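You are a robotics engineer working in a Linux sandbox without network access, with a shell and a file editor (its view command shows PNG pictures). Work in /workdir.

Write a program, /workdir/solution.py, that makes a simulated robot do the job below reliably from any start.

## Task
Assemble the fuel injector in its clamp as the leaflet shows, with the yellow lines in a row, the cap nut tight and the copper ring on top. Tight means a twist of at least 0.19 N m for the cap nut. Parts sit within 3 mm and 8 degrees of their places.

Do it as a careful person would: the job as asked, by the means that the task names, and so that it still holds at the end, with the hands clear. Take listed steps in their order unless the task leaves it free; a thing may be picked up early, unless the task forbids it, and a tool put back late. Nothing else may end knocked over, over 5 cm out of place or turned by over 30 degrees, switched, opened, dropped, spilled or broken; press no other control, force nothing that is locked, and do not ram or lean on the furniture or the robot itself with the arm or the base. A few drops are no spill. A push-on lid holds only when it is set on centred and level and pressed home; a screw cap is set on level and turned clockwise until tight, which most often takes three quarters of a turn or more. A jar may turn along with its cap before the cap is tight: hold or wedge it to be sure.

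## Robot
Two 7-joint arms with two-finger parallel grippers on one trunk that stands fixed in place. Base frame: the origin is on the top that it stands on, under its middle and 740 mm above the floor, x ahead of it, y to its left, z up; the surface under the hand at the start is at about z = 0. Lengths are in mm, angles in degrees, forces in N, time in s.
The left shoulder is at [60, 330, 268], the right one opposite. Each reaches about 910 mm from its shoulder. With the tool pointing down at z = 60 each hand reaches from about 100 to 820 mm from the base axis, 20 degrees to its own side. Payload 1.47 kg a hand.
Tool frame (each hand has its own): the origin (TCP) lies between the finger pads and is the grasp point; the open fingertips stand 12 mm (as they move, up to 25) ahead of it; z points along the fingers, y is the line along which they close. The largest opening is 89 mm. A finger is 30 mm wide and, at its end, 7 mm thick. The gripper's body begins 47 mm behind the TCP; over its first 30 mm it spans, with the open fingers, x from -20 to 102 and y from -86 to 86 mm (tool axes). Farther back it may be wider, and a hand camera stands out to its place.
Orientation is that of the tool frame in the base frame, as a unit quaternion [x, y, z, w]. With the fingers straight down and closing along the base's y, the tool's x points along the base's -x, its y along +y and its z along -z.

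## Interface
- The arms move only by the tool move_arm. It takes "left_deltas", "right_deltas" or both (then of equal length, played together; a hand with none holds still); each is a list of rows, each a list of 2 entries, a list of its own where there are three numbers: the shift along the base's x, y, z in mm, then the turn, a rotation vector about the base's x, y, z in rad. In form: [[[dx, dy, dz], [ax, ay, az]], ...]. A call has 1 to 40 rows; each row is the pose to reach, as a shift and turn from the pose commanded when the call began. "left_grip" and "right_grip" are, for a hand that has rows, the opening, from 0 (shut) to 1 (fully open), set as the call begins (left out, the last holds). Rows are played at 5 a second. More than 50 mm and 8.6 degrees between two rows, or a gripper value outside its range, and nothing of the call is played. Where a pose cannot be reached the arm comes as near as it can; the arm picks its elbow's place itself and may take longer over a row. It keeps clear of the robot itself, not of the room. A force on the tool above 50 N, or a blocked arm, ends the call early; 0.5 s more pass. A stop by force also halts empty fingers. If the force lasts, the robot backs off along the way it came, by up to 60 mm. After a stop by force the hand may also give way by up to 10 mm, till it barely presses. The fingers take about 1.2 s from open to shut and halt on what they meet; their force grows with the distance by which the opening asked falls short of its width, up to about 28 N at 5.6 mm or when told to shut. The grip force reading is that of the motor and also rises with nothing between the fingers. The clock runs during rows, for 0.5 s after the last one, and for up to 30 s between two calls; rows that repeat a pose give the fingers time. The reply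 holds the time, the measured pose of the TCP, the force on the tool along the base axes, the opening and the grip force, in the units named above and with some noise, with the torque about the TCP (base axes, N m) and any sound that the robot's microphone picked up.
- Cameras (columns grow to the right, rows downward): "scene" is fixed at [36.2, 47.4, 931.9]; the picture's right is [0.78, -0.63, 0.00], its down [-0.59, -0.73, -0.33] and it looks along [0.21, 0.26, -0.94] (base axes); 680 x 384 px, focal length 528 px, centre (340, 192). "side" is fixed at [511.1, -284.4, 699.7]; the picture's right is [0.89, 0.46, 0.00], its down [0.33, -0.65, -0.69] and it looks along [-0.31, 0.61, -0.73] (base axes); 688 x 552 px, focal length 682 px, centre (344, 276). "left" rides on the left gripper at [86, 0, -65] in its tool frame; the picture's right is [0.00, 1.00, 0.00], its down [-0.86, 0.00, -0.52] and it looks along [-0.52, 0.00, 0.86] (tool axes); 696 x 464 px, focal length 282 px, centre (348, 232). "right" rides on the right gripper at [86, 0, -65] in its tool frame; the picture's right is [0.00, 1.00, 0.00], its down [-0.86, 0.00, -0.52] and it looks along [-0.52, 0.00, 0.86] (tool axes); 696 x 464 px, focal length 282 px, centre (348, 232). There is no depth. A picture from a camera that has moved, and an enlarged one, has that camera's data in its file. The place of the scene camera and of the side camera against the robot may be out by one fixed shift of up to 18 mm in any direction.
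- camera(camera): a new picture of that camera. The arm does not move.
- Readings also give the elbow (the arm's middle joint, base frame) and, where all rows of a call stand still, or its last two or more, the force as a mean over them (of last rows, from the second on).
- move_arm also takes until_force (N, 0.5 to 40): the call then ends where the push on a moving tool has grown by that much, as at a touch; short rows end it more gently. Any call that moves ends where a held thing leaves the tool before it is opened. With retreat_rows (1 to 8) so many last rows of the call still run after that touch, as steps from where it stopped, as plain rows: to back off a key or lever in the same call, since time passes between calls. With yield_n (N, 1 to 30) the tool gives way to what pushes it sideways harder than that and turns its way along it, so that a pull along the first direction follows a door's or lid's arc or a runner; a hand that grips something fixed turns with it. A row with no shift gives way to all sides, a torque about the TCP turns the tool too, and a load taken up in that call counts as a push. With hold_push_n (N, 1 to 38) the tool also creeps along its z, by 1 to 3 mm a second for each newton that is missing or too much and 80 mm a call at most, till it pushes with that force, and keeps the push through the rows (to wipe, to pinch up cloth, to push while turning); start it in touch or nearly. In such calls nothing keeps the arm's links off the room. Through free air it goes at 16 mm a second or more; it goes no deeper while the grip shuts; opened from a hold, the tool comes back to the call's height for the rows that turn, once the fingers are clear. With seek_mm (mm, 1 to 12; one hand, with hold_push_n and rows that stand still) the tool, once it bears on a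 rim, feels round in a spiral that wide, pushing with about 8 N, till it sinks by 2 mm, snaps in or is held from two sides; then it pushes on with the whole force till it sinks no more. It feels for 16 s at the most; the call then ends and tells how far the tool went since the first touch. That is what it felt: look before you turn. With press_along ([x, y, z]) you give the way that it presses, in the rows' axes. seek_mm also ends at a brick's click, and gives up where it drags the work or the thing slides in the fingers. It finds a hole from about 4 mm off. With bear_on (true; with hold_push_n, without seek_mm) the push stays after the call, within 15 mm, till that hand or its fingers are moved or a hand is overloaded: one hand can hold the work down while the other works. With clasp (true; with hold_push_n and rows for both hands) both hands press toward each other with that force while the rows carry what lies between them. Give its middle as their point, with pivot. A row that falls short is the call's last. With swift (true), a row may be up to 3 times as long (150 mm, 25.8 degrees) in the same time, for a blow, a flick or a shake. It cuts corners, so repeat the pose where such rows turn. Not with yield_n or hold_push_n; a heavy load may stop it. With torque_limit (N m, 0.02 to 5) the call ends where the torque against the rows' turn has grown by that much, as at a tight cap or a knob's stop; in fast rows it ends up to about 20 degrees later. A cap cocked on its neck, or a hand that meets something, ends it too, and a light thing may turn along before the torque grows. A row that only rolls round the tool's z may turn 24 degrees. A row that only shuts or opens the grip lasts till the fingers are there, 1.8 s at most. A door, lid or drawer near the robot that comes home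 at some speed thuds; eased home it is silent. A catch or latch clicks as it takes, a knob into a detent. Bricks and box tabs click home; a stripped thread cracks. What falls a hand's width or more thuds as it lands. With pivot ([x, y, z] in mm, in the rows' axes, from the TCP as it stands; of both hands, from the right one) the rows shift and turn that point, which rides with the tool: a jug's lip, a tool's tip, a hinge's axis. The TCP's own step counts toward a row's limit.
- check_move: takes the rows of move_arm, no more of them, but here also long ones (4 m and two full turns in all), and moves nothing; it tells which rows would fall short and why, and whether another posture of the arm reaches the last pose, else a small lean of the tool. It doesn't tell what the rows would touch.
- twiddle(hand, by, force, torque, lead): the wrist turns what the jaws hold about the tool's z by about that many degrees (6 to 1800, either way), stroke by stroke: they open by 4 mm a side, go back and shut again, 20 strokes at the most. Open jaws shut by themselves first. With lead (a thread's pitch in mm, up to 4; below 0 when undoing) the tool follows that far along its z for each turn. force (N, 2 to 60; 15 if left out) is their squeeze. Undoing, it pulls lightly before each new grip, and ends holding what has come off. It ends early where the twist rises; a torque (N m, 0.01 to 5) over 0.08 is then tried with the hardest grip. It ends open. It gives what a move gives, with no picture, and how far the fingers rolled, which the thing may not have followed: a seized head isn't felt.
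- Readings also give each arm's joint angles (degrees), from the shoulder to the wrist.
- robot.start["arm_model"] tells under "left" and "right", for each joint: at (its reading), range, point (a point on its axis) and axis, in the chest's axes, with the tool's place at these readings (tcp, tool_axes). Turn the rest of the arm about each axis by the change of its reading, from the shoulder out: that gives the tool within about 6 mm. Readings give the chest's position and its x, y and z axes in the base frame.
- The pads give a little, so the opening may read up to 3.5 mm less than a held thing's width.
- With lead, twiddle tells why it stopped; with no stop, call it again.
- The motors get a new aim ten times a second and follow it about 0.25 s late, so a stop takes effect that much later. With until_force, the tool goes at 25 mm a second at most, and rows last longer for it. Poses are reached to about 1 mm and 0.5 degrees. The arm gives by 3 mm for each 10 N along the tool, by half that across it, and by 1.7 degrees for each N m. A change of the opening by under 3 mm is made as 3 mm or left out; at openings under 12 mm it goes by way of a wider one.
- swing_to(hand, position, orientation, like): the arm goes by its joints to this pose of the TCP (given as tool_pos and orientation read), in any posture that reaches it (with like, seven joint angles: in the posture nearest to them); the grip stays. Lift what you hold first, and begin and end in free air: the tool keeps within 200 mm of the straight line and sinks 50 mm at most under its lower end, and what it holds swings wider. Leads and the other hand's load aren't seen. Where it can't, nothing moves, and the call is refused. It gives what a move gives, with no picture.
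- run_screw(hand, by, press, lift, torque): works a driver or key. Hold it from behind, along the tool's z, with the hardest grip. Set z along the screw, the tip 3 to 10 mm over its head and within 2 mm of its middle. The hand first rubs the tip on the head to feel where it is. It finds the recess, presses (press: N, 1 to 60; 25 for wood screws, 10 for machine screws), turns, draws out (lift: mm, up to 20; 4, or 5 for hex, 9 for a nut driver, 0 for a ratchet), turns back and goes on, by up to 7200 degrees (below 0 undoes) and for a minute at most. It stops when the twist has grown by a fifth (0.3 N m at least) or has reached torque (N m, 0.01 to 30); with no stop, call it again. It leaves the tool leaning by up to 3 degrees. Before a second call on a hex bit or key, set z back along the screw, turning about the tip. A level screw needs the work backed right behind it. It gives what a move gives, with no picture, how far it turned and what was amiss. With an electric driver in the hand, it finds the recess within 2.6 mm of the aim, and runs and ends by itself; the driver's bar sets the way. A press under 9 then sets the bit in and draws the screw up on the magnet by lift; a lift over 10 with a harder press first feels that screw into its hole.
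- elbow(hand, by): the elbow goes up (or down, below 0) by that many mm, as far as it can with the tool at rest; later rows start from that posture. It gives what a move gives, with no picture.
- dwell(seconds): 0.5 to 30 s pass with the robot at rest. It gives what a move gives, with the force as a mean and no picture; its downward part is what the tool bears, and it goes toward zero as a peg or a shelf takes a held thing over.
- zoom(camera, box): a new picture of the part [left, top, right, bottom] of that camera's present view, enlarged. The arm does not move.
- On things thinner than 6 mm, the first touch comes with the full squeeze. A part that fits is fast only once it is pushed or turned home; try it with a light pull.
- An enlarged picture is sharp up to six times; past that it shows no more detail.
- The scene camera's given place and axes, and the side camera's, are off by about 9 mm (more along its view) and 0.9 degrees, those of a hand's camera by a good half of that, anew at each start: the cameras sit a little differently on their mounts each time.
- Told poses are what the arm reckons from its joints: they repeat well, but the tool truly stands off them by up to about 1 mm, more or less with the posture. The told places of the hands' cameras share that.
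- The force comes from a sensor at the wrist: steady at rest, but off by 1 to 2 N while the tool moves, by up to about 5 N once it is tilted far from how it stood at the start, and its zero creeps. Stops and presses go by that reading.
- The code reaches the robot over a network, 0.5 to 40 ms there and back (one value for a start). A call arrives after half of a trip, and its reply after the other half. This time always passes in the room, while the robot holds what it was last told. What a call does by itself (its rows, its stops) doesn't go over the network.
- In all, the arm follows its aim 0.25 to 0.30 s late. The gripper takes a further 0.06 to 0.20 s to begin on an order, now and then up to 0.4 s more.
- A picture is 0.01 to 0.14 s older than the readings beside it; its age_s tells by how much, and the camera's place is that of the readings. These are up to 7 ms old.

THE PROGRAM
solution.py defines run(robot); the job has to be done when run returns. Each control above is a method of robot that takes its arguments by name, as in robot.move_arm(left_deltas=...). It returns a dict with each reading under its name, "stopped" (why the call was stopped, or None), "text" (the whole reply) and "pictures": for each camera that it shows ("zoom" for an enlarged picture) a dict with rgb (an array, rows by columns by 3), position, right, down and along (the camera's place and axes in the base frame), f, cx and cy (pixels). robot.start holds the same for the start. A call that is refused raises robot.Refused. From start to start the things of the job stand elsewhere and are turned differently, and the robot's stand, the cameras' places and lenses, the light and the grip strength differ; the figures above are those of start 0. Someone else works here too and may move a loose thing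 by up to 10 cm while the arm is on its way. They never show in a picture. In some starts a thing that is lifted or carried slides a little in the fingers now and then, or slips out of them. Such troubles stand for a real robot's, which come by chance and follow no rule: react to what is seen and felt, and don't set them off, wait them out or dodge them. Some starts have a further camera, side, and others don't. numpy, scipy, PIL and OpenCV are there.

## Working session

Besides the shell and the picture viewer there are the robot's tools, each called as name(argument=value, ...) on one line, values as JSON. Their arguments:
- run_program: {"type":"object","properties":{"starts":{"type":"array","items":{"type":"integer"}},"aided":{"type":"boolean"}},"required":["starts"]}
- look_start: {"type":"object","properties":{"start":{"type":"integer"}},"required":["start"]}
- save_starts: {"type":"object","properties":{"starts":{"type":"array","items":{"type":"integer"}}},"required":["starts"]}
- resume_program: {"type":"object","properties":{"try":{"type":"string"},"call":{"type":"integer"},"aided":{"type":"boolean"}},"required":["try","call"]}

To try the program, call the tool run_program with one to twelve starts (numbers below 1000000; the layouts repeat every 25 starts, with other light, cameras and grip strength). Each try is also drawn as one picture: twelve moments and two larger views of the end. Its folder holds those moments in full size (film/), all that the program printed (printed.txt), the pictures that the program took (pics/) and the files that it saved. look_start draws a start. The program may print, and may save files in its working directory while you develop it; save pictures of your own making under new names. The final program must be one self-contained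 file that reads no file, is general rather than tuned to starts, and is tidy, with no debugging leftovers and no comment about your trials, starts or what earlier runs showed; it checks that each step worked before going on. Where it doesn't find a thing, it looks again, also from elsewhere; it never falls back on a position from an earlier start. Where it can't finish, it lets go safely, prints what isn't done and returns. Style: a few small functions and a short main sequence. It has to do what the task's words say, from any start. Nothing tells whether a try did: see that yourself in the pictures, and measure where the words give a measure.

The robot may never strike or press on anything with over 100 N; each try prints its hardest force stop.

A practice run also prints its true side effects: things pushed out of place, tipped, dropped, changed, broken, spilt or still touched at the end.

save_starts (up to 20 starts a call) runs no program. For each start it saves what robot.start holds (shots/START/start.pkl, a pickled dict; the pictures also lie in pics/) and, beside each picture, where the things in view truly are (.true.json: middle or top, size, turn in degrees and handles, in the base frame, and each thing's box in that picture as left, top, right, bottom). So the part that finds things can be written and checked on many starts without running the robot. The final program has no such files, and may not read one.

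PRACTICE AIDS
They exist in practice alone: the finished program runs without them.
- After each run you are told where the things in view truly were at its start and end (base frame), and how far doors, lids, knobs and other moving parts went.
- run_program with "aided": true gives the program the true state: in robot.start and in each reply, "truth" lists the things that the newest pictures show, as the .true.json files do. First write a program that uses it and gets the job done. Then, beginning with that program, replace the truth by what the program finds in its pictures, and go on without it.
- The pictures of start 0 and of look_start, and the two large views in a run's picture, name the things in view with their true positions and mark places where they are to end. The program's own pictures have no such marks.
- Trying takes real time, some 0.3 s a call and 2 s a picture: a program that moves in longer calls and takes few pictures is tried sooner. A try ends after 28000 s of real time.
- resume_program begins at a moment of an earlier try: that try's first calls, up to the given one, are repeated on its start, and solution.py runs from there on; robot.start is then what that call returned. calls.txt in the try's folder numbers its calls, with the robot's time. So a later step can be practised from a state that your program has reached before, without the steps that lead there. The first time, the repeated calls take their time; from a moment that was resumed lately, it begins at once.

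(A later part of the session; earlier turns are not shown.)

```bash
cd /workdir && cat src/a_geom.py src/b_const.py src/c_see.py
```

```text
from collections import Counter
from contextlib import suppress
from copy import copy
from dataclasses import dataclass
from functools import cache, cached_property
from itertools import groupby, product

import cv2
import numpy as np
from scipy import ndimage
from scipy.optimize import least_squares
from scipy.spatial.transform import Rotation

EX, EY, EZ = np.eye(3)


def unit(v):
    return v / (np.linalg.norm(v, axis=-1, keepdims=True) + 1e-9)


def turn(axis, degrees):
    return Rotation.from_rotvec(np.multiply(axis, degrees), degrees=True).as_matrix()


def heading(v):
    return np.degrees(np.arctan2(v[1], v[0]))


def wrap(degrees):
    return (degrees + 180) % 360 - 180


def frame(position, axes=np.eye(3)):
    """A pose as a 4 x 4 matrix."""
    pose = np.eye(4)
    pose[:3, :3], pose[:3, 3] = axes, position
    return pose


def carry(pose, points):
    return np.asarray(points) @ pose[:3, :3].T + pose[:3, 3]


def nudged(pose, step):
    """The pose shifted by step[:3] (mm) and turned by step[3:] (degrees), both in the outer axes."""
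    return frame(pose[:3, 3] + step[:3], turn(np.asarray(step[3:], float), 1) @ pose[:3, :3])


def raised(pose, height):
    return nudged(pose, [0, 0, height, 0, 0, 0])


def lattice(*spans):
    """All points of a grid with the given (from, to, step) along each axis."""
    axes = [np.linspace(a, b, int(np.ceil(abs(b - a) / step)) + 1) for a, b, step in spans]
    return np.stack(np.meshgrid(*axes, indexing="ij"), -1).reshape(-1, len(spans))
CAMERA = frame([86, 0, -65], np.array([[0, 1, 0], [-0.8566, 0, -0.516], [-0.516, 0, 0.8566]]).T)
PICTURE, FOCAL = np.array([696, 464]), 282.5
FINGERTIP = 25.0
BODY_TOP = 100.4
DOWELS = (4.35, 11.93), (4.35, -11.93)
SHIFTS, SHIFTS_AND_YAW, SLIDES_AND_YAW = np.eye(6)[:3], np.eye(6)[[0, 1, 2, 5]], np.eye(6)[[0, 1, 5]]
MOUNT_TRUST = np.repeat([0.25, 2.0], 3)
UP, DOWN, OUT = (0, 1), (0, -1), (1, 0)
WRIST = 247.0  # from the TCP back to the wrist's bend
TIGHT = 0.25  # N m; the cap nut needs 0.19
SLIP = 20.0  # how far a held part may have slid down in the fingers
MAST_ROOM = 150.0  # kept between the elbow and the robot's mast
EASY_JOINTS = np.array([170, 100, 35, 179, 171, 170, 171])
class Shape:
    """A turned part: its profile of (radius, height) corners, from the foot round the outside to the
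    top. Circles (x, y, z, radius, facing) and the corners of a flat outline add further edges."""

    def __init__(self, profile, circles=(), corners=()):
        self.profile = np.array(profile, float)
        self.radius, self.height = self.profile.max(0)
        sides = np.diff(self.profile, axis=0)
        normals = unit(sides[:, ::-1] * [1, -1])
        rims = []
        for (r, z), before, after in zip(self.profile[1:-1], normals, normals[1:]):
            if before[0] * after[1] - before[1] * after[0] > 0.3:
                rims.append(self.circle(0, 0, z, r, before, after))
        rims += [self.circle(*circle, circle[-1]) for circle in circles]
        for a, b in zip(corners, np.roll(corners, 1, 0)):
            rims.append(np.broadcast_arrays(np.linspace(a, b, 20)[1:-1], unit(b - a), EZ, EZ))
        self.rim = np.concatenate(rims, axis=1)
        self.limb = np.array([(*(start + side * t), side[0] / side[1])
                              for start, side in zip(self.profile, sides) if side[1] > max(2, 2 * abs(side[0]))
                              for t in np.linspace(0.15, 0.85, int(np.clip(side[1] / 1.5, 3, 14)))]).reshape(-1, 3)
        box = lattice(*[(-self.radius, self.radius, 1.3)] * 2, (0, self.height, 1.3))
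        self.solid, self.middle = box[self.depth(box) >= 0], self.height / 2 * EZ
        self.flip = frame(2 * self.middle, turn(EX, 180))
        self.reversible = np.allclose(self.profile[:, 0], self.profile[::-1, 0])
        self.core = np.array([turn(EZ, 137 * i) @ [0.6 * self.depth(z * EZ), 0, z]
                              for i, z in enumerate(np.linspace(0.2, 0.8, 16) * self.height)])

    @staticmethod
    def circle(x, y, z, r, *faces):
        a = np.linspace(0, 2 * np.pi, int(12 + 1.5 * r), endpoint=False)
        out = np.stack([np.cos(a), np.sin(a), 0 * a], 1)
        return np.array([[x, y, z] + r * out, np.cross(EZ, out), *(nr * out + nz * EZ for nr, nz in faces)])

    def above(self, z):
        """The shape without its edges below that height."""
        shape = copy(self)
        shape.rim, shape.limb = self.rim[:, self.rim[0, :, 2] > z], self.limb[self.limb[:, 1] > z]
        return shape

    def bottom(self, pose):
        """The height of its lowest point at that pose."""
        return pose[2, 3] + (self.profile @ [-np.hypot(*pose[2, :2]), pose[2, 2]]).min()

    def tilted(self, tilt):
        """The pose in which it rests with its middle over the origin and its axis so far from upright."""
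        pose = frame(0, turn(EY, tilt)) @ frame(-self.middle)
        return raised(pose, -self.bottom(pose))

    def edges(self, eye):
        """Points on the edges seen from each eye (part axes), their directions and whether they show."""
        points, along, face_a, face_b = self.rim
        sight = eye[:, None] - points
        shows = np.maximum((sight * face_a).sum(-1), (sight * face_b).sum(-1)) > 0
        points, along = (np.broadcast_to(a, sight.shape) for a in (points, along))
        r, z, slope = self.limb.T[..., None]
        level = eye[:, None] * [1, 1, 0]
        sine = r / np.maximum(np.linalg.norm(level, axis=-1, keepdims=True), 1e-6)
        for side in (1, -1):
            out = unit(level) * sine + side * np.cross(EZ, unit(level)) * np.sqrt(np.clip(1 - sine ** 2, 0, 1))
            points = np.concatenate([points, r * out + z * EZ], 1)
            along = np.concatenate([along, EZ + slope * out], 1)
            shows = np.concatenate([shows, sine[..., 0] < 0.7], 1)
        return points, along, shows

    def depth(self, points):
        """How far the points lie within the part's side."""
        return np.interp(points[..., 2] * 0.999, *self.profile.T[::-1], 0, 0) - np.linalg.norm(points[..., :2], axis=-1)

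    def hides(self, points, eye):
        """Which of the points the part itself hides from the eye."""
        return (self.depth(points[:, None] + unit(eye - points)[:, None] * np.arange(1, 50, 1.5)[:, None]) > 0.3).any(1)


class View:
    """A picture of a hand camera. All views of that camera share mount, its error on the hand, and
    table, the colour in which it sees the table."""

    def __init__(self, picture, mount, table):
        self.rgb = picture["rgb"].astype(np.float32)
        self.told = frame(picture["position"], np.array([picture[k] for k in ("right", "down", "along")]).T)
        self.lens = np.array([[picture["f"], 0, picture["cx"]], [0, picture["f"], picture["cy"]], [0, 0, 1]])
        self.mount, self.table, self.blurs = mount, table, {}
        self.tone = cv2.GaussianBlur(np.sqrt(self.rgb + 4), (0, 0), 0.8)
        gx, gy = (cv2.Sobel(self.tone, -1, *d) / 8 for d in ((1, 0), (0, 1)))
        doubled = np.dstack([(gx * gx - gy * gy).sum(-1), 2 * (gx * gy).sum(-1)])
        strength = np.linalg.norm(doubled, axis=-1, keepdims=True)
        self.grain = doubled / (strength + 4 * np.median(strength) + 0.02)
        red, green, blue = np.moveaxis(2 * np.log(self.tone), -1, 0)
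        self.colour = np.dstack([red - green, blue - green, green])

    @property
    def pose(self):
        return self.told @ nudged(np.eye(4), self.mount)

    def matrix(self, pose=np.eye(4)):
        return self.lens @ (np.linalg.inv(self.pose) @ pose)[:3]

    def project(self, points, pose=np.eye(4)):
        m = self.matrix(pose)
        q = points @ m[:, :3].T + m[:, 3]
        return q[..., :2] / np.maximum(q[..., 2:], 1) - 0.5

    def scale(self, point):
        """Pixels per mm at that point."""
        return self.lens[0, 0] / max(1.0, (point - self.pose[:3, 3]) @ self.pose[:3, 2])

    def tinted(self, tint):
        """The pixels whose colour differs from the table's by about that tint."""
        return np.float32(np.linalg.norm(self.colour[..., :2] - self.table[:2] - tint, axis=-1) < 0.15)

    @cached_property
    def bare(self):
        return self.tinted(0) * (self.colour[..., 2] > self.table[2] - 0.8)

    def news(self, earlier):
        """The pixels that show something which an earlier view from the same place does not."""
        now, then, near = self.tone * np.median(earlier.tone / self.tone), earlier.tone, np.ones((3, 3))
        contrast, before = (cv2.morphologyEx(tone, cv2.MORPH_GRADIENT, near).max(-1) for tone in (now, then))
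        changed = np.abs(now - then).max(-1) > 0.45 + 0.8 * cv2.dilate(before, near)
        return np.float32(changed & (cv2.GaussianBlur(contrast - before, (0, 0), 5) > 0))

    def blurred(self, sigma):
        """The directions of the edges, spread over about sigma pixels; even texture cancels out."""
        sigma = round(2 * float(np.clip(sigma, 0.5, 12))) / 2
        if sigma not in self.blurs:
            near, wide = (cv2.GaussianBlur(self.grain, (0, 0), s) for s in (sigma, 2 * sigma + 3))
            self.blurs[sigma] = (near - 0.8 * wide) * np.hypot(1, sigma / 1.8)
        return self.blurs[sigma]

    def outline(self, shape, pose, shifts=np.zeros((1, 3))):
        """The shape's edges at the pose, moved by each of the shifts: points, pixels, normals, weights."""
        shifts = shifts @ pose[:3, :3]
        eye = carry(np.linalg.inv(pose), self.pose[:3, 3])
        points, along, shows = shape.edges(eye - shifts)
        points = points + shifts[:, None]
        pixels = self.project(points, pose)
        step = self.project(points + along, pose) - pixels
        return points, pixels, unit(step)[..., ::-1] * [1, -1], shows


def sample(image, pixels):
    """The image's values at the pixels (rows x columns x 2), zero outside it."""
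    return cv2.remap(image, np.ascontiguousarray(pixels, np.float32), None, cv2.INTER_LINEAR)


def agreement(grain, normals):
    """Near 1 where the grain is that of a clear edge with this normal, near -1 across it."""
    nx, ny = np.moveaxis(normals, -1, 0)
    return grain[..., 0] * (nx * nx - ny * ny) + grain[..., 1] * 2 * nx * ny


def likeness(shape, pose, shifts, views, blur):
    """For each shift of the pose: how well the edges in the best views follow the shape, less how much
    bare table shows through it."""
    scores, gaps = [], []
    for view in views:
        _, pixels, normals, shows = view.outline(shape, pose, shifts)
        distance = max(100, view.pose[2, 3] - pose[2, 3] - shifts[0, 2])
        grain = sample(view.blurred(blur * view.lens[0, 0] / distance), pixels)
        scores.append((agreement(grain, normals) * shows).sum(1) / np.maximum(shows.sum(1), 1))
        gaps.append(sample(view.bare, view.project(carry(pose, shape.core) + shifts[:, None])).mean(1))
    return np.sort(scores, axis=0)[-3:].mean(0) - 0.3 * (shape.radius > 5) * np.sort(gaps, axis=0)[-3:].mean(0)


def search(shape, poses, shifts, views, blur, count=1):
    """The best few (score, pose) among the poses moved by each of the shifts, well apart from each other."""
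    scores = np.array([np.concatenate([likeness(shape, pose, shifts[i:i + 2000], views, blur)
                                       for i in range(0, len(shifts), 2000)] + [[]]) for pose in poses])
    found = []
    while len(found) < count and (scores > -1).any():
        i, j = np.unravel_index(scores.argmax(), scores.shape)
        found.append((scores[i, j], frame(shifts[j]) @ poses[i]))
        scores[:, np.linalg.norm(shifts - shifts[j], axis=1) < 15] = -1
    return found


def settle(shape, pose, views, span, yaws=(0,)):
    """The best pose within span mm of the given one, on its level, turned by one of the yaws."""
    shifts = lattice((-span, span, span / 8), (-span, span, span / 8), (0, 0, 1))
    return search(shape, [nudged(pose, [0, 0, 0, 0, 0, yaw]) for yaw in yaws], shifts, views, span / 14)[0][1]


def match_edges(view, shape, pose, reach):
    """Pairs the shape's edge points with the picture's edges within reach (mm) of them."""
    points, pixels, normals, shows = (a[0] for a in view.outline(shape, pose))
    shows = shows & ~shape.hides(points, carry(np.linalg.inv(pose), view.pose[:3, 3]))
    shows &= (pixels > 2).all(1) & (pixels < np.array(view.rgb.shape[1::-1]) - 3).all(1)
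    scale = view.scale(pose[:3, 3])
    span = max(2.5, reach * scale)
    offsets = np.arange(-np.ceil(span) - 2, np.ceil(span) + 2.1, 0.5)
    line = sample(view.tone, pixels[:, None] + offsets[:, None] * normals[:, None])
    slope = np.linalg.norm(ndimage.gaussian_filter1d(line, 1.5, axis=1, order=1), axis=-1) * 2
    peak = (slope[:, 1:-1] >= slope[:, :-2]) & (slope[:, 1:-1] >= slope[:, 2:])
    best = (peak * np.sqrt(slope[:, 1:-1]) * np.exp(-(offsets[1:-1] / span) ** 2)).argmax(1) + 1
    a, b, c = (slope[np.arange(len(best)), best + i] for i in (-1, 0, 1))
    offset = offsets[best] + 0.25 * (a - c) / np.minimum(a - 2 * b + c, -1e-6)
    pixels = pixels + offset[:, None] * normals
    weight = np.clip(3 * agreement(sample(view.blurred(1.5), pixels[None])[0], normals) - 0.2, 0, 1)
    return points[shows], pixels[shows], normals[shows] / scale, (weight * (np.abs(offset) < span + 1))[shows]


def softened(errors, scale):
    """Errors far beyond the scale count for little."""
    return np.sign(errors) * scale * np.sqrt(np.log1p((errors / scale) ** 2))


def fit(shape, pose, views, free, reaches=(2, 1, 0.6, 0.4), with_mount=False):
    """Moves the pose along the free steps till the shape's edges lie on those in the views; with_mount
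    also moves the camera's mount. Gives the pose and the share of the edges that was found."""
    free, mount = np.array(free, float), views[0].mount
    for reach in reaches:
        pairs = [match_edges(view, shape, pose, reach) for view in views]
        weights = np.concatenate([p[3] for p in pairs])
        if weights.sum() < 6:
            return pose, 0.0

        def misses(x):
            if with_mount:
                mount[:] = x[len(free):]
            moved = nudged(pose, x[:len(free)] @ free)
            return np.concatenate([((view.project(points, moved) - pixels) * normals).sum(1)
                                   for view, (points, pixels, normals, _) in zip(views, pairs)])

        start = np.r_[np.zeros(len(free)), mount if with_mount else []]
        trust = np.r_[np.full(len(free), 0.01), MOUNT_TRUST][:len(start)]
        x = least_squares(lambda x: np.r_[softened(misses(x) * weights, reach / 4), trust * x], start, max_nfev=12).x
        errors, pose = misses(x), nudged(pose, x[:len(free)] @ free)
    return pose, float(np.mean(weights * (np.abs(errors) < 0.7 * reaches[-1])))


def calibrate(shape, pose, views):
    """Finds the camera's mount and the pose of a shape whose height is known; gives what fit gives."""
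    mount, position = views[0].mount, pose[:3, 3]
    poses, shifts = [frame(position, turn(EZ, yaw)) for yaw in range(0, 360, 15)], lattice(*[(-36, 36, 1.8)] * 2, (0, 0, 1))
    middles = [view.project(search(shape, poses, shifts, [view], 1)[0][1][:3, 3]) for view in views]

    def misses(x):
        mount[:] = x[2:]
        errors = [(view.project(position + [*x[:2], 0]) - middle) / view.scale(position)
                  for view, middle in zip(views, middles)]
        return np.r_[softened(np.ravel(errors), 3) * 3, MOUNT_TRUST * mount]

    x = least_squares(misses, np.zeros(8)).x
    pose = settle(shape, frame(position + [*x[:2], 0]), views, 3, range(0, 360, 6))
    return fit(shape, pose, views, SLIDES_AND_YAW, with_mount=True)
```

```bash
cd /workdir && cat src/d_hand.py src/e_map.py src/f_parts.py
```

```text
class Trouble(Exception):
    """A step that did not go as planned."""


def tool_axes(side, lean=0.0, roll=0.0):
    """Fingers down with the camera toward the heading side; lean tips them toward the camera, roll across it."""
    return turn(EZ, side) @ turn(EX, roll) @ turn(EY, -lean) * [1, -1, -1]


def between(a, b):
    """The shift and turn that take pose a to pose b."""
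    return np.r_[b[:3, 3] - a[:3, 3], Rotation.from_matrix(b[:3, :3] @ a[:3, :3].T).as_rotvec(degrees=True)]


def steps(poses, shift, angle):
    """The poses after the first, with more put in so that no step is longer than shift or angle."""
    out = []
    for a, b in zip(poses, poses[1:]):
        way = between(a, b)
        n = int(max(np.linalg.norm(way[:3]) / shift, np.linalg.norm(way[3:]) / angle)) + 1
        out += [nudged(a, way * i / n) for i in range(1, n + 1)]
    return out


class Arm:
    """The joints of an arm, in degrees, and where they put its tool."""

    def __init__(self, model, chest):
        self.at, self.axes, self.hinges = np.array(model["at"]), unit(np.array(model["axis"])), np.add(model["point"], chest)
        self.tool = frame(np.add(model["tcp"], chest), Rotation.from_matrix(np.transpose(model["tool_axes"])).as_matrix())
        low, high = np.transpose(model["range"])
        self.limits = np.maximum(low + 2, -EASY_JOINTS), np.minimum(high - 2, EASY_JOINTS)

    def posed(self, joints):
        """The tool's pose and the places of the joints."""
        moved, hinges = np.eye(4), []
        for hinge, axes in zip(self.hinges, turn(self.axes, (joints - self.at)[:, None])):
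            hinges.append(carry(moved, hinge))
            moved = moved @ frame(hinge - axes @ hinge, axes)
        return moved @ self.tool, np.array(hinges)

    def solve(self, pose, start, weights):
        """Joints that give the pose, stay near the start by these weights and keep the elbow off the mast; or None."""
        def misses(joints):
            tool, hinges = self.posed(joints)
            crowding = max(0, MAST_ROOM - np.hypot(*hinges[3, :2]))
            return np.r_[between(tool, pose) * [1, 1, 1, 4, 4, 4], 0.2 * crowding, weights * (joints - start)]

        limits = np.minimum(self.limits[0], start - 1), np.maximum(self.limits[1], start + 1)
        best = least_squares(misses, start, bounds=limits, ftol=1e-3, max_nfev=60)
        return best.x if np.abs(best.fun[:6]).max() < 1.5 else None

    def posture(self, pose):
        """Joints that give the pose with the elbow up and, if that will do, the wrist not turned over; or None."""
        swivel = np.clip(heading(carry(pose, -WRIST * EZ) - self.hinges[0]) * self.axes[0, 2], -165, 165)
        for wrists in product((-60, 0, 60), (50, 110), (-120, 0, 120)), product((-150, 150), (-50,), (-120, 0, 120)):
            starts = [np.array([swivel, -30, 0, 150, *wrist]) for wrist in wrists]
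            starts.sort(key=lambda start: np.linalg.norm(between(self.posed(start)[0], pose)[3:]))
            for start in starts[:3]:
                joints = self.solve(pose, start, 0.05 * np.eye(7)[2])
                if joints is not None:
                    return joints


class Hand:
    """One arm: its readings, moves and camera."""

    def __init__(self, robot, name):
        self.robot, self.name, self.reply = robot, name, robot.start
        self.arm = Arm(robot.start["arm_model"][name], robot.start["chest position"])
        self.shoulder, self.mount, self.table = self.arm.hinges[0], np.zeros(6), np.zeros(3)
        self.aim, self.load, self.tried = self.pose, np.zeros((0, 3)), Counter()

    def read(self, what):
        return self.reply[f"{self.name}_{what}"]

    @property
    def pose(self):
        return frame(self.read("tool_pos"), Rotation.from_quat(self.read("orientation")).as_matrix())

    @property
    def width(self):
        return self.read("gripper_width")

    def points(self):
        """Points that fill the hand and what it holds (tool axes)."""
        return np.r_[hand_points(round(self.width)), self.load]

    def around(self, bearing, radius, height, spin=0.0, lean=0.0):
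        """A tool pose given about the arm's base; spin turns the camera away from straight outward."""
        position = self.shoulder * [1, 1, 0] + turn(EZ, bearing) @ [radius, 0, height]
        return frame(position, tool_axes(bearing + spin, lean))

    def polar(self, pose):
        """The arguments of around that give this pose, and its roll."""
        out = pose[:3, 3] - self.shoulder
        side, roll, pitch = Rotation.from_matrix(pose[:3, :3] * [1, -1, -1]).as_euler("ZXY", degrees=True)
        return np.array([heading(out), np.hypot(*out[:2]), pose[2, 3], wrap(side - heading(out)), -pitch, roll])

    def stance(self, pose):
        """What poses that are much alike have in common."""
        return tuple(np.rint(self.polar(pose) / [30, 100, 80, 15, 9, 15]))

    def cramped(self, pose, points):
        """By how many mm the hand's points are too near the arm's own base."""
        return max(0, 78 - np.hypot(*(carry(pose, points) - self.shoulder)[:, :2].T).min())

    def folded(self, pose):
        """Whether the wrist is nearer to the shoulder than the elbow likes."""
        x, y, z = carry(np.linalg.inv(pose), self.shoulder)
        return np.hypot(np.hypot(x, y) - 76, z + WRIST) < 142

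    def eased(self, pose, points):
        """The pose, leaned outward about the fingertips by as little as gives the arm room."""
        tips = frame(carry(pose, FINGERTIP * EZ))
        across = unit(np.cross(EZ, tips[:3, 3] - self.shoulder))
        leaned = [tips @ frame(0, turn(across, lean)) @ np.linalg.inv(tips) @ pose for lean in range(0, 16, 3)]
        return min(leaned, key=lambda pose: self.cramped(pose, points) + 10 * self.folded(raised(pose, -15)))

    def rows(self, poses):
        ways = [between(self.aim, pose) for pose in poses]
        return {f"{self.name}_deltas": [[w[:3].tolist(), np.radians(w[3:]).tolist()] for w in ways]}

    def arrived(self, reply, pose):
        """Takes in the reply to a move; true if the pose was reached."""
        self.reply = reply
        miss = between(self.pose, pose)
        reached = not reply["stopped"] and np.linalg.norm(miss[:3]) < 3 and np.linalg.norm(miss[3:]) < 2
        held_up = not reply["stopped"] and np.linalg.norm(self.read("contact_force")) > 1.2 * np.linalg.norm(miss[:3]) + 2
        self.aim = pose if reached or held_up else self.pose
        if "left the tool" in (reply["stopped"] or "") and len(self.load):
            self.load = self.load[:0]
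            raise Trouble("it slipped out of the fingers")
        if not reached and not reply["stopped"] and np.abs(self.read("contact_force")).max() < 3: say("   SHORT", self.robot.n, miss, self.polar(pose).round(), np.round(self.read("joint angles")), reply["text"][-110:].replace("\n", "|"))  #DEV
        return reached

    def play(self, poses, **options):
        return self.arrived(self.robot.move_arm(**self.rows(poses), **options), poses[-1])

    def swing(self, poses, joints):
        """Goes to the last pose by the joints or, if that is refused, by rows through them all."""
        position, orientation = poses[-1][:3, 3].tolist(), Rotation.from_matrix(poses[-1][:3, :3]).as_quat().tolist()
        try:
            reply = self.robot.swing_to(hand=self.name, position=position, orientation=orientation, like=list(joints))
        except self.robot.Refused:
            say("   REFUSED", self.robot.n, self.polar(poses[-1]).round(), joints.round(), np.round(self.read("joint angles")))  #DEV
            return self.move(*poses)
        if np.abs(joints - reply[self.name + "_joint angles"])[3:].max() > 8: say("   POSTURE", self.robot.n, joints.round(), reply[self.name + "_joint angles"])  #DEV
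        return self.arrived(reply, poses[-1])

    def move(self, *poses, pace=40, **options):
        """Goes straight through the poses; true if it got to the last."""
        way = steps([self.aim, *poses], pace, 8)
        return all(self.play(way[i:i + 20], **options) for i in range(0, len(way), 20))

    def follow(self, line):
        """Goes through the postures: by the joints where there is room, and by rows near the arm's own base."""
        poses = [self.arm.posed(joints)[0] for joints in line]
        tight = [self.cramped(pose, self.points()) > 0 or len(line) < 4 for pose in poses]
        for (by_rows, _), run in groupby(range(1, len(line)), lambda i: (tight[i - 1] or tight[i], i // 20)):
            run = list(run)
            way = [poses[i] for i in run]
            if not (self.move(*way) if by_rows else self.swing(way, line[run[-1]])):
                return False
        return True

    def home_in(self, pose):
        """Takes out what the arm is off a pose that it has just gone to."""
        for _ in range(3):
            miss = between(self.pose, pose)
            if np.linalg.norm(miss[:2]) < 0.35:
                break
            self.play([nudged(self.aim, 0.7 * miss)])

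    def park(self, bearing):
        """Takes the hand up over everything and swings it into the open."""
        pose = self.around(bearing, 260, 350)
        self.move(raised(self.aim, 360 - self.aim[2, 3]))
        self.swing([pose], self.arm.posture(pose))

    def grip(self, width):
        if abs(width - self.width) > 2:
            self.play([self.aim], **{f"{self.name}_grip": min(1.0, width / 89)})

    def look(self, point=None, width=0.0):
        """A picture: the whole view, or about width mm around the point."""
        if point is None:
            return View(self.robot.camera(camera=self.name)["pictures"][self.name], self.mount, self.table)
        seen = carry(np.linalg.inv(self.pose @ CAMERA @ nudged(np.eye(4), self.mount)), point)
        half = PICTURE / 2 * np.clip(width * FOCAL / seen[2] / PICTURE[1], 1 / 6, 1)
        middle = np.clip(PICTURE / 2 + FOCAL * seen[:2] / seen[2], half, PICTURE - half)
        box = np.rint(np.r_[middle - half, middle + half]).astype(int).tolist()
        return View(self.robot.zoom(camera=self.name, box=box)["pictures"]["zoom"], self.mount, self.table)
@cache
def hand_points(width):
    """Points that fill the gripper, its camera and the wrist (tool axes), at that opening."""
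    half = width / 2
    blocks = [(-15, 15, half, half + 7, -14, FINGERTIP, 6), (-9, 9, half + 7, half + 15, -35, 17, 8),
              (-15, 15, half + 7, half + 52, -70, -35, 12), (-22, 30, 0, 52, -130, -47, 14),
              (-57, -35, 0, 25, -120, -78, 14), (30, 108, 0, 14, -100, -55, 14), (-40, 40, 0, 28, -290, -110, 30),
              (-25, 25, 45, 45, -290, -140, 30)]
    points = np.concatenate([lattice((x0, x1, step), (y0, y1, step), (z0, z1, step))
                             for x0, x1, y0, y1, z0, z1, step in blocks])
    return np.concatenate([points, points * [1, -1, 1]])


class Relief:
    """The heights of what stands on the table."""
    CELL, CORNER, CELLS = 2.0, np.array([-300.0, -450.0]), (600, 720)
    PLACES = np.moveaxis(np.indices(CELLS), 0, -1) * CELL + CORNER

    def __init__(self, heights=0):
        self.heights, self.grown = np.full(self.CELLS, heights, np.float32), {}

    def index(self, points):
        cells = np.rint((points[:, :2] - self.CORNER) / self.CELL).astype(int)
        return tuple(np.clip(cells, 0, np.subtract(self.CELLS, 1)).T)

    @classmethod
    def laid_flat(cls, view, image, z):
        """The view's image as it falls on the cells at height z."""
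        cell = np.array([[0, cls.CELL, cls.CORNER[0]], [cls.CELL, 0, cls.CORNER[1]], [0, 0, z], [0, 0, 1]])
        ahead = (np.dstack([cls.PLACES, np.full(cls.CELLS, z)]) - view.pose[:3, 3]) @ view.pose[:3, 2] > 0
        return ahead * cv2.warpPerspective(image, view.matrix() @ cell, cls.CELLS[::-1],
                                           flags=cv2.INTER_NEAREST | cv2.WARP_INVERSE_MAP)

    @classmethod
    def carved(cls, views):
        """Free space is wherever some view sees the bare table through it."""
        masks = [cv2.morphologyEx(view.bare, cv2.MORPH_OPEN, np.ones((5, 5))) for view in views]
        solid, heights = np.ones(cls.CELLS, bool), np.zeros(cls.CELLS, np.float32)
        for z in range(4, 100, 8):
            for view, mask in zip(views, masks):
                solid &= cls.laid_flat(view, mask, z) == 0
            heights[solid] = z + 4
        heights += solid * np.minimum(1.4 * cls.CELL * ndimage.distance_transform_edt(solid), 170)
        bare = ndimage.minimum_filter(heights == 0, 15).astype(np.uint8)
        off_table = ndimage.distance_transform_edt(cv2.fillConvexPoly(bare, cv2.convexHull(cv2.findNonZero(bare)), 1) == 0)
        heights[(off_table * cls.CELL > 50) & (cls.PLACES[..., 1] > 650)] = 1000
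        return cls(heights)

    def stand(self, pose, blocks):
        """Adds blocks with rounded corners, given in the pose's axes."""
        places = (self.PLACES - pose[:2, 3]) @ pose[:2, :2]
        for x, y, half_x, half_y, radius, top in blocks:
            covered = (np.maximum(np.abs(places - [x, y]) - [half_x, half_y], 0) ** 2).sum(-1) <= radius ** 2
            np.maximum(self.heights, top * covered, out=self.heights)

    def add(self, points):
        np.maximum.at(self.heights, self.index(points), points[:, 2])

    def widened(self, margin):
        if margin not in self.grown:
            size = 2 * round(margin / self.CELL) + 1
            self.grown[margin] = cv2.dilate(self.heights, cv2.getStructuringElement(cv2.MORPH_ELLIPSE, (size, size)))
        return self.grown[margin]

    def rise(self, points, margin):
        """How far the points must go up to clear all that is within the margin."""
        return float((self.widened(margin)[self.index(points)] - points[:, 2]).max())


def table_colour(views):
    """The colour that most of the views' greener pixels have."""
    colours = np.concatenate([view.colour[:300:4, ::4].reshape(-1, 3) for view in views])
    colours = colours[colours[:, 2] > np.log(44)]
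    greenness = -colours[:, :2].sum(1)
    return np.median(colours[greenness > np.percentile(greenness, 60)], 0)
def rectangle(half_x, half_y, near_z, far_z):
    return np.array([(-half_x, -half_y, near_z), (-half_x, half_y, near_z), (half_x, half_y, far_z),
                     (half_x, -half_y, far_z)], float)


def tube(outer, inner, height):
    return Shape([(0, 0), (outer, 0), (outer, height), (0, height)], [(0, 0, 0, inner, DOWN), (0, 0, height, inner, UP)])


def drilled(z, bore):
    return [(0, 0, z, bore, UP), (-12.7, 0, z, 1.05, UP), *((x, y, z, 2.75, UP) for x, y in DOWELS)]


BODY = Shape([(0, -8), (17.4, -8), (17.4, 0), (0, 0)], drilled(0, 8.45)).above(-1)
HOLDER = Shape([(0, 0)], [(0, 28, 27.5, 4.4, UP), (-50, 28, 21.5, 4.4, UP), (50, 28, 16, 4.5, UP)],
               rectangle(77.8, 51.9, 16, 16))
NUT_GROOVES = Shape([(0, 0)], [(0, 0, z, 21.7, OUT) for z in (34, 38, 48)])
LEAFLET = Shape([(0, 0)], corners=rectangle(96, 210, 0, 265) + 96 * EX)

# Blocks that stand on the table: x, y, half length, half width, corner radius, top.
CLAMP_BLOCKS = [(0, 0, 0, 0, 19, 100), (0, 0, 49, 58, 0, 10), (1, 0, 25, 36, 0, 37), (-28, 0, 28, 13, 0, 73),
                *((x, 0, 8, 43, 0, 32) for x in (-20, 20)), *((x, y, 0, 0, 7, 18) for x in (-39, 39) for y in (-48, 48))]
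HOLDER_BLOCKS = [(0, 0, 78, 52, 0, 16), (0, 28, 0, 0, 4, 28), (-50, 28, 0, 0, 4, 23)]
ARM_BLOCKS = [(0, 0, 0, 0, 70, 14), (0, 0, 0, 0, 48, 100)]
LEAFLET_BLOCKS = [(x + 6, 0, 6, 210, 2, 1.37 * (x + 12)) for x in range(0, 192, 12)]

# Colours, as logarithms of red and of blue over green, less those of the table.
STEEL, BRASS, BLUE, COPPER = (0.2, 0.17), (0.33, -0.34), (-0.1, 0.46), (0.66, -0.25)


@dataclass(eq=False)
class Part:
    name: str
    shape: Shape
    colour: tuple
    seat: tuple  # where its foot belongs, from the middle of the body's top
    width: float  # where it is gripped
    free: float  # length above its foot that the fingers leave free
    hidden: float  # length above its foot that does not show once it is in its seat
    sure: float = 0.42  # share of its edges that a close look has to show
    drop: float = 0.0  # height over its seat at which it is let go
    keyed: bool = False  # its yellow line has to meet the body's
    slot: tuple = None  # where it stands in the parts holder
    perch: float = 0.0  # height of the peg that it may sit on

    def showing(self, pose):
        """As much of its shape as shows where it rests."""
        return self.shape.above(13) if self.slot and pose[2, 2] > 0.99 and 2 < pose[2, 3] < 7 else self.shape

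    def tilts(self):
        """The tilts at which it can rest on a level top."""
        return [0] + [105 if self is NOZZLE else 90] * (self not in (DISC, RING)) + [180] * (self in (THRUST, NUT))

    def attitudes(self, step, tilts=None):
        """The ways in which it may rest over the origin: groups of poses, step degrees apart."""
        yaws = [frame(0, turn(EZ, yaw)) for yaw in range(0, 360, step)]
        groups = [[frame(self.perch * EZ)]] * bool(self.perch and not tilts)
        for tilt in tilts or self.tilts():
            turns = np.array_split(yaws, 1 if tilts else 3) if tilt % 180 else [yaws[:None if self is DISC else 1]]
            groups += [list(group @ self.shape.tilted(tilt)) for group in turns]
        return groups


SLEEVE = Part("spacer sleeve", tube(7.8, 5, 13), BRASS, (0, 0, -56.4), 15.3, 4.5, 12, drop=52.8)
SPRING = Part("spring", tube(7.8, 4.9, 31), BLUE, (0, 0, -43.4), 15.8, 16, 30, 0.27, drop=28.5)
THRUST = Part("thrust piece", Shape([(0, 0), (4.2, 0), (4.2, 8), (7.8, 8), (7.6, 19), (0, 19)]),
              STEEL, (0, 0, -20.4), 15.8, 11.5, 18, drop=9.8)
PINS = [Part("dowel pin", Shape([(0, 0), (1.4, 0), (2.5, 2.5), (2.5, 27.5), (1.4, 30), (0, 30)]),
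             STEEL, (x, y, -10), 4.8, 14.5, 12, 0.35, slot=(slot, -28, 4.2)) for (x, y), slot in zip(DOWELS, (50, 0))]
DISC = Part("stop disc", Shape([(0, 0), (17.4, 0), (17.4, 12), (0, 12)], drilled(12, 2.55)),
            STEEL, (0, 0, 0), 34.9, 2, 11, keyed=True)
NEEDLE = Part("nozzle needle", Shape([(0, 0), (1.4, 0), (2.25, 3), (2.25, 11.6), (4, 11.6), (4, 34), (2.9, 36),
                                      (2.9, 47), (0.45, 52.6), (0, 52.6)]),
              STEEL, (0, 0, 0.4), 8, 23, 13, 0.35, slot=(-50, -28, 4.6))
NOZZLE = Part("nozzle", Shape([(0, 0), (17.35, 0), (17.35, 18.4), (8.9, 18.4), (8.9, 49), (3.3, 56), (1.2, 60), (0, 60)]),
              STEEL, (0, 0, 12), 17.7, 22, 17, 0.37, keyed=True)
NUT = Part("cap nut", Shape([(0, 0), (21.8, 0), (21.8, 48), (20.7, 60), (0, 60)],
                            [(0, 0, 0, 18.6, DOWN), (0, 0, 60, 9.4, UP)]),
           STEEL, (0, 0, -18.4), 43.4, 15, 30, 0.22, drop=6.4)
RING = Part("copper ring", tube(16.4, 9.65, 4), COPPER, (0, 0, 41.6), 32.8, -1.8, 3, drop=3.5, perch=16)
PARTS = [SLEEVE, SPRING, THRUST, *PINS, DISC, NEEDLE, NOZZLE, NUT, RING]
```

```bash
cd /workdir && cat src/g_site.py
```

```text
SURVEY = (95, 230), (62, 260), (30, 300), (-5, 300), (-40, 300), (-75, 280), (-45, 450)


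def turned_to_line(pose, views):
    """The nozzle's pose, turned so that its x axis points at the yellow line on its collar."""
    angles = np.arange(360)
    points = np.array([turn(EZ, angle) @ [r, 0, 18.4] for angle in angles for r in (11, 13, 15)])
    yellow = shown = 0
    for view in views:
        shows = ~NOZZLE.shape.hides(points, carry(np.linalg.inv(pose), view.pose[:3, 3]))
        blue = sample(view.colour[..., 1], view.project(points, pose)[None])[0] - view.table[1]
        yellow += (shows * np.clip(-3 * blue, 0, 1)).reshape(360, 3).sum(1)
        shown += shows.reshape(360, 3).sum(1)
    yellow = ndimage.gaussian_filter1d(yellow / np.maximum(shown, 1), 8, mode="wrap")
    if yellow.max() < 0.3:
        raise Trouble("its yellow line was not seen")
    return pose @ frame(0, turn(EZ, yellow.argmax()))


def turned_to_hexagon(pose, views):
    """The lying cap nut's pose, with its z axis toward the end that has the grooves and the hexagon."""
    shifts = np.outer(np.arange(-2, 2.1, 0.4), pose[:3, 2])
    return search(NUT_GROOVES, [pose, pose @ NUT.shape.flip], shifts, views, 0.3)[0][1]


class Bench:
    """The working hand and what it has seen of the table."""

    def __init__(self, hand):
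        self.hand, self.body, self.face, self.relief = hand, None, BODY_TOP, Relief(200)
        self.mounted, self.places, self.first_views = [], {}, []

    def seat(self, part):
        return self.body @ frame(part.seat)

    def survey(self, aside=0, astray=None):
        """Looks over the whole table and finds what stands on it; a part that is astray may be anywhere."""
        poses = [self.hand.around(bearing - aside, radius, 330, 0, 20) for bearing, radius in SURVEY]
        self.views = self.pictures(poses, None, 0)
        self.hand.table[:] = table_colour(self.views)
        if self.body is None:
            self.relief = self.hull = Relief.carved(self.views)
            self.find_body()
        self.hull = Relief.carved(self.views)
        keep("survey", self.views, part=astray and PARTS.index(astray))  #DEV
        self.find_fixtures()
        self.astray = astray
        self.take_stock()
        self.first_views = self.first_views or self.views

    def cells(self, least, most, z):
        """Places at height z in the work area that lie between least and most mm inside something."""
        depth = ndimage.distance_transform_edt(self.hull.heights > 0) * Relief.CELL
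        x, y = np.moveaxis(Relief.PLACES, -1, 0)
        chosen = (depth >= least) & (depth <= most) & (x > -50) & (x < 680) & (y > -280) & (y < 820)
        places = Relief.PLACES[::2, ::2][chosen[::2, ::2]]
        return np.c_[places, np.full(len(places), z)]

    def find_body(self):
        """Finds the injector body and, on its top face, the error of the camera's mount."""
        cells = self.cells(8, 70, BODY_TOP)
        sightings = [found for view in self.views for found in search(BODY, [np.eye(4)], cells, [view], 1.5, 2)]

        def support(sighting):
            return sighting[0] ** 2 + sum(score ** 2 for score, pose in sightings if np.linalg.norm(pose - sighting[1]) < 35)

        while sightings and max(map(support, sightings)) > 0.15:
            pose = max(sightings, key=support)[1]
            sightings = [(score, other) for score, other in sightings if np.linalg.norm(other - pose) > 35]
            top = pose[:3, 3]
            views = self.inspect(top, 90, 90, 3)
            bearing, radius = self.hand.polar(pose)[:2]
            views += self.pictures([self.hand.around(bearing + aside * 4000 / radius, max(radius, 190), 250, 40 * aside)
                                    for aside in (1, -1)], top, 90)
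            pose, share = calibrate(BODY, pose, views)
            keep("body", views); say("body", pose[:3, 3], heading(pose[:3, 0]), share, self.hand.mount)  #DEV
            if share > 0.55:
                self.body = pose
                return
            self.hand.mount[:] = 0
        raise Trouble("the injector body was not found")

    def find_outline(self, shape, yaws, cells, blur, ways=(0,)):
        poses = [fit(shape, settle(shape, pose, self.views, 3 * blur, np.add.outer(ways, range(-3, 4)).flat),
                     self.views, SLIDES_AND_YAW, (4, 2))[0]
                 for _, pose in search(shape, [frame(0, turn(EZ, yaw)) for yaw in yaws], cells, self.views, blur, 4)]
        return max(poses, key=lambda pose: likeness(shape, pose, np.zeros((1, 3)), self.views, 0.5))

    def find_fixtures(self):
        cells = self.cells(1, 6, 0)
        leaflet = self.find_outline(LEAFLET, range(-30, 31, 4), cells[cells[:, 0] > self.body[0, 3]], 5)
        self.holder = self.find_outline(HOLDER, range(0, 180, 5), self.cells(36, 62, 0), 3, (0, 180))
        self.fixtures = Relief()
        for pose, blocks in ((self.body, CLAMP_BLOCKS), (self.holder, HOLDER_BLOCKS), (leaflet, LEAFLET_BLOCKS),
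                             (frame(self.hand.shoulder), ARM_BLOCKS)):
            self.fixtures.stand(pose, blocks)

    def chart(self, without=None):
        """The relief of the fixtures, of the parts and of whatever else the survey showed."""
        relief = Relief(np.maximum(self.fixtures.heights, self.unknown))
        for part, pose in self.places.items():
            if part is not without:
                relief.add(carry(pose, part.shape.solid))
        return relief

    def take_stock(self):
        """Notes where each part seems to be; the most distinct ones claim their places first."""
        self.places, self.guesses, self.unknown = {part: self.seat(part) for part in self.mounted}, {}, 0
        for part in (*PINS, NEEDLE, RING, SPRING, SLEEVE, NUT, NOZZLE, DISC, THRUST):
            if part not in self.mounted:
                self.guesses[part] = [self.holder @ frame(part.slot)] if part.slot else []
                if part is self.astray:
                    self.guesses[part] += self.newcomers(part)
                if not part.slot or part is self.astray:
                    self.guesses[part] += self.guess(part)
                if self.guesses[part]:
                    self.places[part] = self.guesses[part][0]
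        self.unknown = self.hull.heights * (self.chart().widened(20) == 0)
        self.relief = self.chart()

    def newcomers(self, part):
        """Poses of the part where something has turned up since the first survey, the clearest first."""
        shape, size = part.shape, max(part.shape.height, 2 * part.shape.radius)
        ground = np.dstack([Relief.PLACES, self.fixtures.heights])
        middles = ground + min(shape.radius, shape.height) * EZ
        signs = [cv2.GaussianBlur(sample(view.news(first), view.project(middles)), (0, 0), 1 + size / 8)
                 for view, first in product(self.views, self.first_views) if np.allclose(view.told, first.told, atol=2)]
        if len(signs) < 3:
            return []
        score = np.sort(signs, axis=0)[-3:-1].mean(0) * (ground[..., 2] < 40) * (ground[..., 0] > -40)
        peaks = (score == ndimage.maximum_filter(score, 25)) & (score > 0.04)
        self.scores = np.sort(score[peaks])[::-1][:3].round(2)  #DEV
        around = lattice(*[(-size / 3, size / 3, 2)] * 2, (0, 0, 1))
        return [search(shape, sum(part.attitudes(15), []), around + spot, self.views, 1.2)[0][1]
                for spot in ground[peaks][np.argsort(-score[peaks])[:3]]]

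    def guess(self, part):
        """Poses at which the survey shows something of the part's colour and shape, the best first."""
        shape, patch = part.shape, (int(part.shape.radius) | 1,) * 2
        ground = self.chart().widened(0.7 * shape.radius)
        stride = 1 + (shape.radius > 10)
        near = (ground <= 16) & (np.linalg.norm(Relief.PLACES - self.body[:2, 3], axis=-1) < 450)
        cells = np.dstack([Relief.PLACES, ground])[::stride, ::stride]
        solid, votes = near[::stride, ::stride] & (cells[..., 0] > -40), 0
        for view in self.views:
            pixels = view.project(cells + (part.perch + min(shape.height, 2 * shape.radius, 18) - 1) * EZ)
            solid &= sample(cv2.blur(view.bare, patch), pixels) < 0.6
            votes += sample(cv2.blur(view.tinted(part.colour), patch), pixels) > 0.25
        on_table = ndimage.minimum_filter(self.hull.heights * (self.fixtures.heights == 0), 25) == 0
        cells = cells[solid & (votes >= 2) & on_table[::stride, ::stride]]
        ways, blur = part.attitudes(10 if part.slot else 20), max(0.7, shape.radius / 12)
        found = search(shape, sum(ways, []), cells[cells[:, 2] == 0], self.views, blur, 3)
        found += [(score - 0.1, pose) for score, pose in search(shape, ways[bool(part.perch)], cells[cells[:, 2] > 0], self.views, blur, 3)]
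        return [pose for _, pose in sorted(found, key=lambda item: -item[0])[:3]]

    def measure(self, part, guess, views):
        """The part's pose near the guess, whichever way it rests, and how well the views bear it out."""
        shape, middle = part.showing(guess), carry(guess, part.shape.middle)
        levels = self.fixtures.heights[self.fixtures.index(middle + lattice(*[(-16, 16, 8)] * 2, (0, 0, 1)))]
        trials = [(0, 8, levels[12], poses, SHIFTS_AND_YAW if poses[1:] else SHIFTS) for poses in part.attitudes(10)]
        if shape is not part.shape:
            trials = [(-0.15, 5, part.slot[2], [np.eye(4)], SHIFTS)]
        elif part is self.astray:
            tilts = range(0, 91 if shape.reversible else 181, 10)
            trials += [(0.15, 8, level, poses, np.eye(6))
                       for level in set(levels[levels <= 16]) for poses in part.attitudes(10, tilts)]
        fits = []
        for doubt, span, level, poses, free in trials:
            shifts = lattice(*[(-span, span, span / 8)] * 2, (0, 0, 1)) + [*middle[:2], level]
            rough = search(shape, poses, shifts, views, 0.6)[0][1]
            pose, share = fit(shape, rough, views, free, (1.2, 0.7, 0.4, 0.4))
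            score = share + likeness(shape, pose, np.zeros((1, 3)), views, 0.6)[0] - doubt
            fits.append((raised(pose, shape.bottom(rough) - shape.bottom(pose)), score))
        self.fits = sorted((round(f[1], 2) for f in fits), reverse=True)[:3]; self.best = max(f[1] for f in fits)  #DEV
        return max(fits, key=lambda item: item[1])

    def locate(self, part):
        """Looks closely at the places where the part may be, till it is found."""
        loose = {other: pose for other, pose in self.places.items() if other is not part and other not in self.mounted}
        mistaken = [pose for other, pose in loose.items() if {part, other} == {DISC, NOZZLE}]
        for guess in self.guesses[part] + mistaken:
            views = self.inspect(carry(guess, part.shape.middle), 60 + part.shape.height / 2)
            pose, score = self.measure(part, guess, views)
            keep(part.name, views); say("locate", part.name, carry(pose, part.shape.middle), pose[2, 2], self.fits, true(part.name))  #DEV
            if score > 0.43 + part.sure / 2:
                if part is NOZZLE and pose[2, 2] > 0.5:
                    pose = turned_to_line(pose, views)
                self.places[part] = turned_to_hexagon(pose, views) if part is NUT and abs(pose[2, 2]) < 0.5 else pose
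                for other in loose:
                    if np.linalg.norm(loose[other][:2, 3] - pose[:2, 3]) < 8:
                        del self.places[other]
                self.relief = self.chart()
                return
        raise Trouble("it was not found")

    def forearm_is_clear(self, hinges):
        return self.relief.rise(np.linspace(hinges[3], hinges[4], 8), 60) <= -70

    def can_reach(self, pose):
        hand, joints = self.hand, self.hand.arm.posture(pose)
        return (joints is not None and self.forearm_is_clear(hand.arm.posed(joints)[1])
                and "no clear" not in hand.robot.check_move(**hand.rows([pose]))["text"])

    def route(self, goal, above):
        """Postures that lead from over the hand to at least so far above the goal, clear of everything; or None."""
        hand, points, room = self.hand, self.hand.points(), 12 + SLIP * bool(len(self.hand.load))

        def crowding(joints):
            tool, hinges = hand.arm.posed(joints)
            blocked = self.relief.rise(carry(tool, points), 14) > -room or not self.forearm_is_clear(hinges)
            return np.inf if blocked or np.hypot(*hinges[3, :2]) < MAST_ROOM - 25 else hand.cramped(tool, points)

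        def landings(pose, joints):
            for rise in (0, 15, 30, 50, 75, 100, 130, 170, 220, 280) if joints is not None else ():
                lifted = hand.arm.solve(raised(pose, rise), joints, 0.01)
                if lifted is not None and crowding(lifted) < np.inf:
                    yield rise, lifted

        pairs = product(landings(hand.aim, np.array(hand.read("joint angles"))),
                        landings(raised(goal, above), hand.arm.posture(goal)))
        for (_, a), (_, b) in sorted(pairs, key=lambda pair: 2 * pair[0][0] + pair[1][0]):
            line, most = np.linspace(a, b, int(np.abs(b - a).max() / 3) + 2), max(crowding(a), crowding(b)) + 2
            if all(crowding(joints) < most for joints in line):
                return line

    def hop(self, goal, above=0.0):
        """Lifts the hand, swings it over the goal and lowers it to so far above; true if it got there."""
        hand, line = self.hand, self.route(goal, above)
        if line is None:
            say("   NOROUTE", hand.polar(hand.aim).round(), hand.polar(goal).round(), np.round(hand.read("joint angles")))  #DEV
            return False
        rise = hand.arm.posed(line[0])[0][2, 3] - hand.aim[2, 3]
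        arrived = (rise < 5 or hand.move(raised(hand.aim, rise), pace=20)) and hand.follow(line)
        if hand.reply["stopped"]:
            raise Trouble("the arm met something on its way")
        return arrived and hand.move(raised(goal, above), pace=20)

    def travel(self, goal, above=0.0):
        """Takes the hand to so far above the goal, if need be by way of the open space near where it is or is going."""
        hand = self.hand
        for bearing in (None, *(np.clip(hand.polar(end)[0], -65, 50) for end in (hand.aim, goal))):
            if bearing is not None and not self.hop(hand.around(bearing, 270, 280)):
                hand.park(bearing)
            if self.hop(goal, above):
                return
        raise Trouble("the arm did not get there")

    def withdraw(self):
        """Takes the hand straight up till it is clear of everything."""
        rise = self.relief.rise(carry(self.hand.aim, np.r_[hand_points(0), self.hand.points()]), 14)
        self.hand.move(raised(self.hand.aim, np.clip(rise + 15, 1, 120)), pace=12)

    def lookouts(self, point, height, count):
        """Tool poses, well apart in spin, from which the camera has a clear view of the point."""
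        bearing, radius = self.hand.polar(frame(point))[:2]
        points, costs = np.r_[hand_points(0), hand_points(89)], {}
        for spin in range(-135, 136, 15):
            pose = self.hand.eased(self.hand.around(bearing, max(radius, 175), point[2] + height, spin), points)
            rise = max(0, self.relief.rise(carry(pose, points), 14) + 15)
            pose = raised(pose, rise)
            sight = point + np.outer(np.arange(40, 150, 4), unit(carry(pose, CAMERA[:3, 3]) - point))
            x, y, z = carry(np.linalg.inv(pose @ CAMERA), point)
            hidden = self.relief.rise(sight, 8) > 0 or y / z > 0.4
            costs[spin] = (rise + 300 * hidden + 50 * self.hand.cramped(pose, points) + abs(abs(spin) - 45) / 3, pose)
        chosen = []
        for spin in sorted(costs, key=lambda spin: costs[spin][0]):
            if len(chosen) < count and all(abs(spin - other) > 150 / count for other in chosen):
                chosen.append(spin)
        return [costs[spin][1] for spin in sorted(chosen, reverse=bool(self.hand.polar(self.hand.aim)[3] > 0))]

    def pictures(self, poses, point, width):
        """Views of the point from those of the tool poses that the hand gets to."""
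        views = []
        for pose in poses:
            with suppress(Trouble):
                self.travel(pose)
                self.hand.grip(89)
                views.append(self.hand.look(point, width))
        if 2 * len(views) < len(poses):
            raise Trouble("the camera could not be brought there")
        return views

    def inspect(self, point, width, height=115, count=2):
        return self.pictures(self.lookouts(point, height, count), point, width)
```

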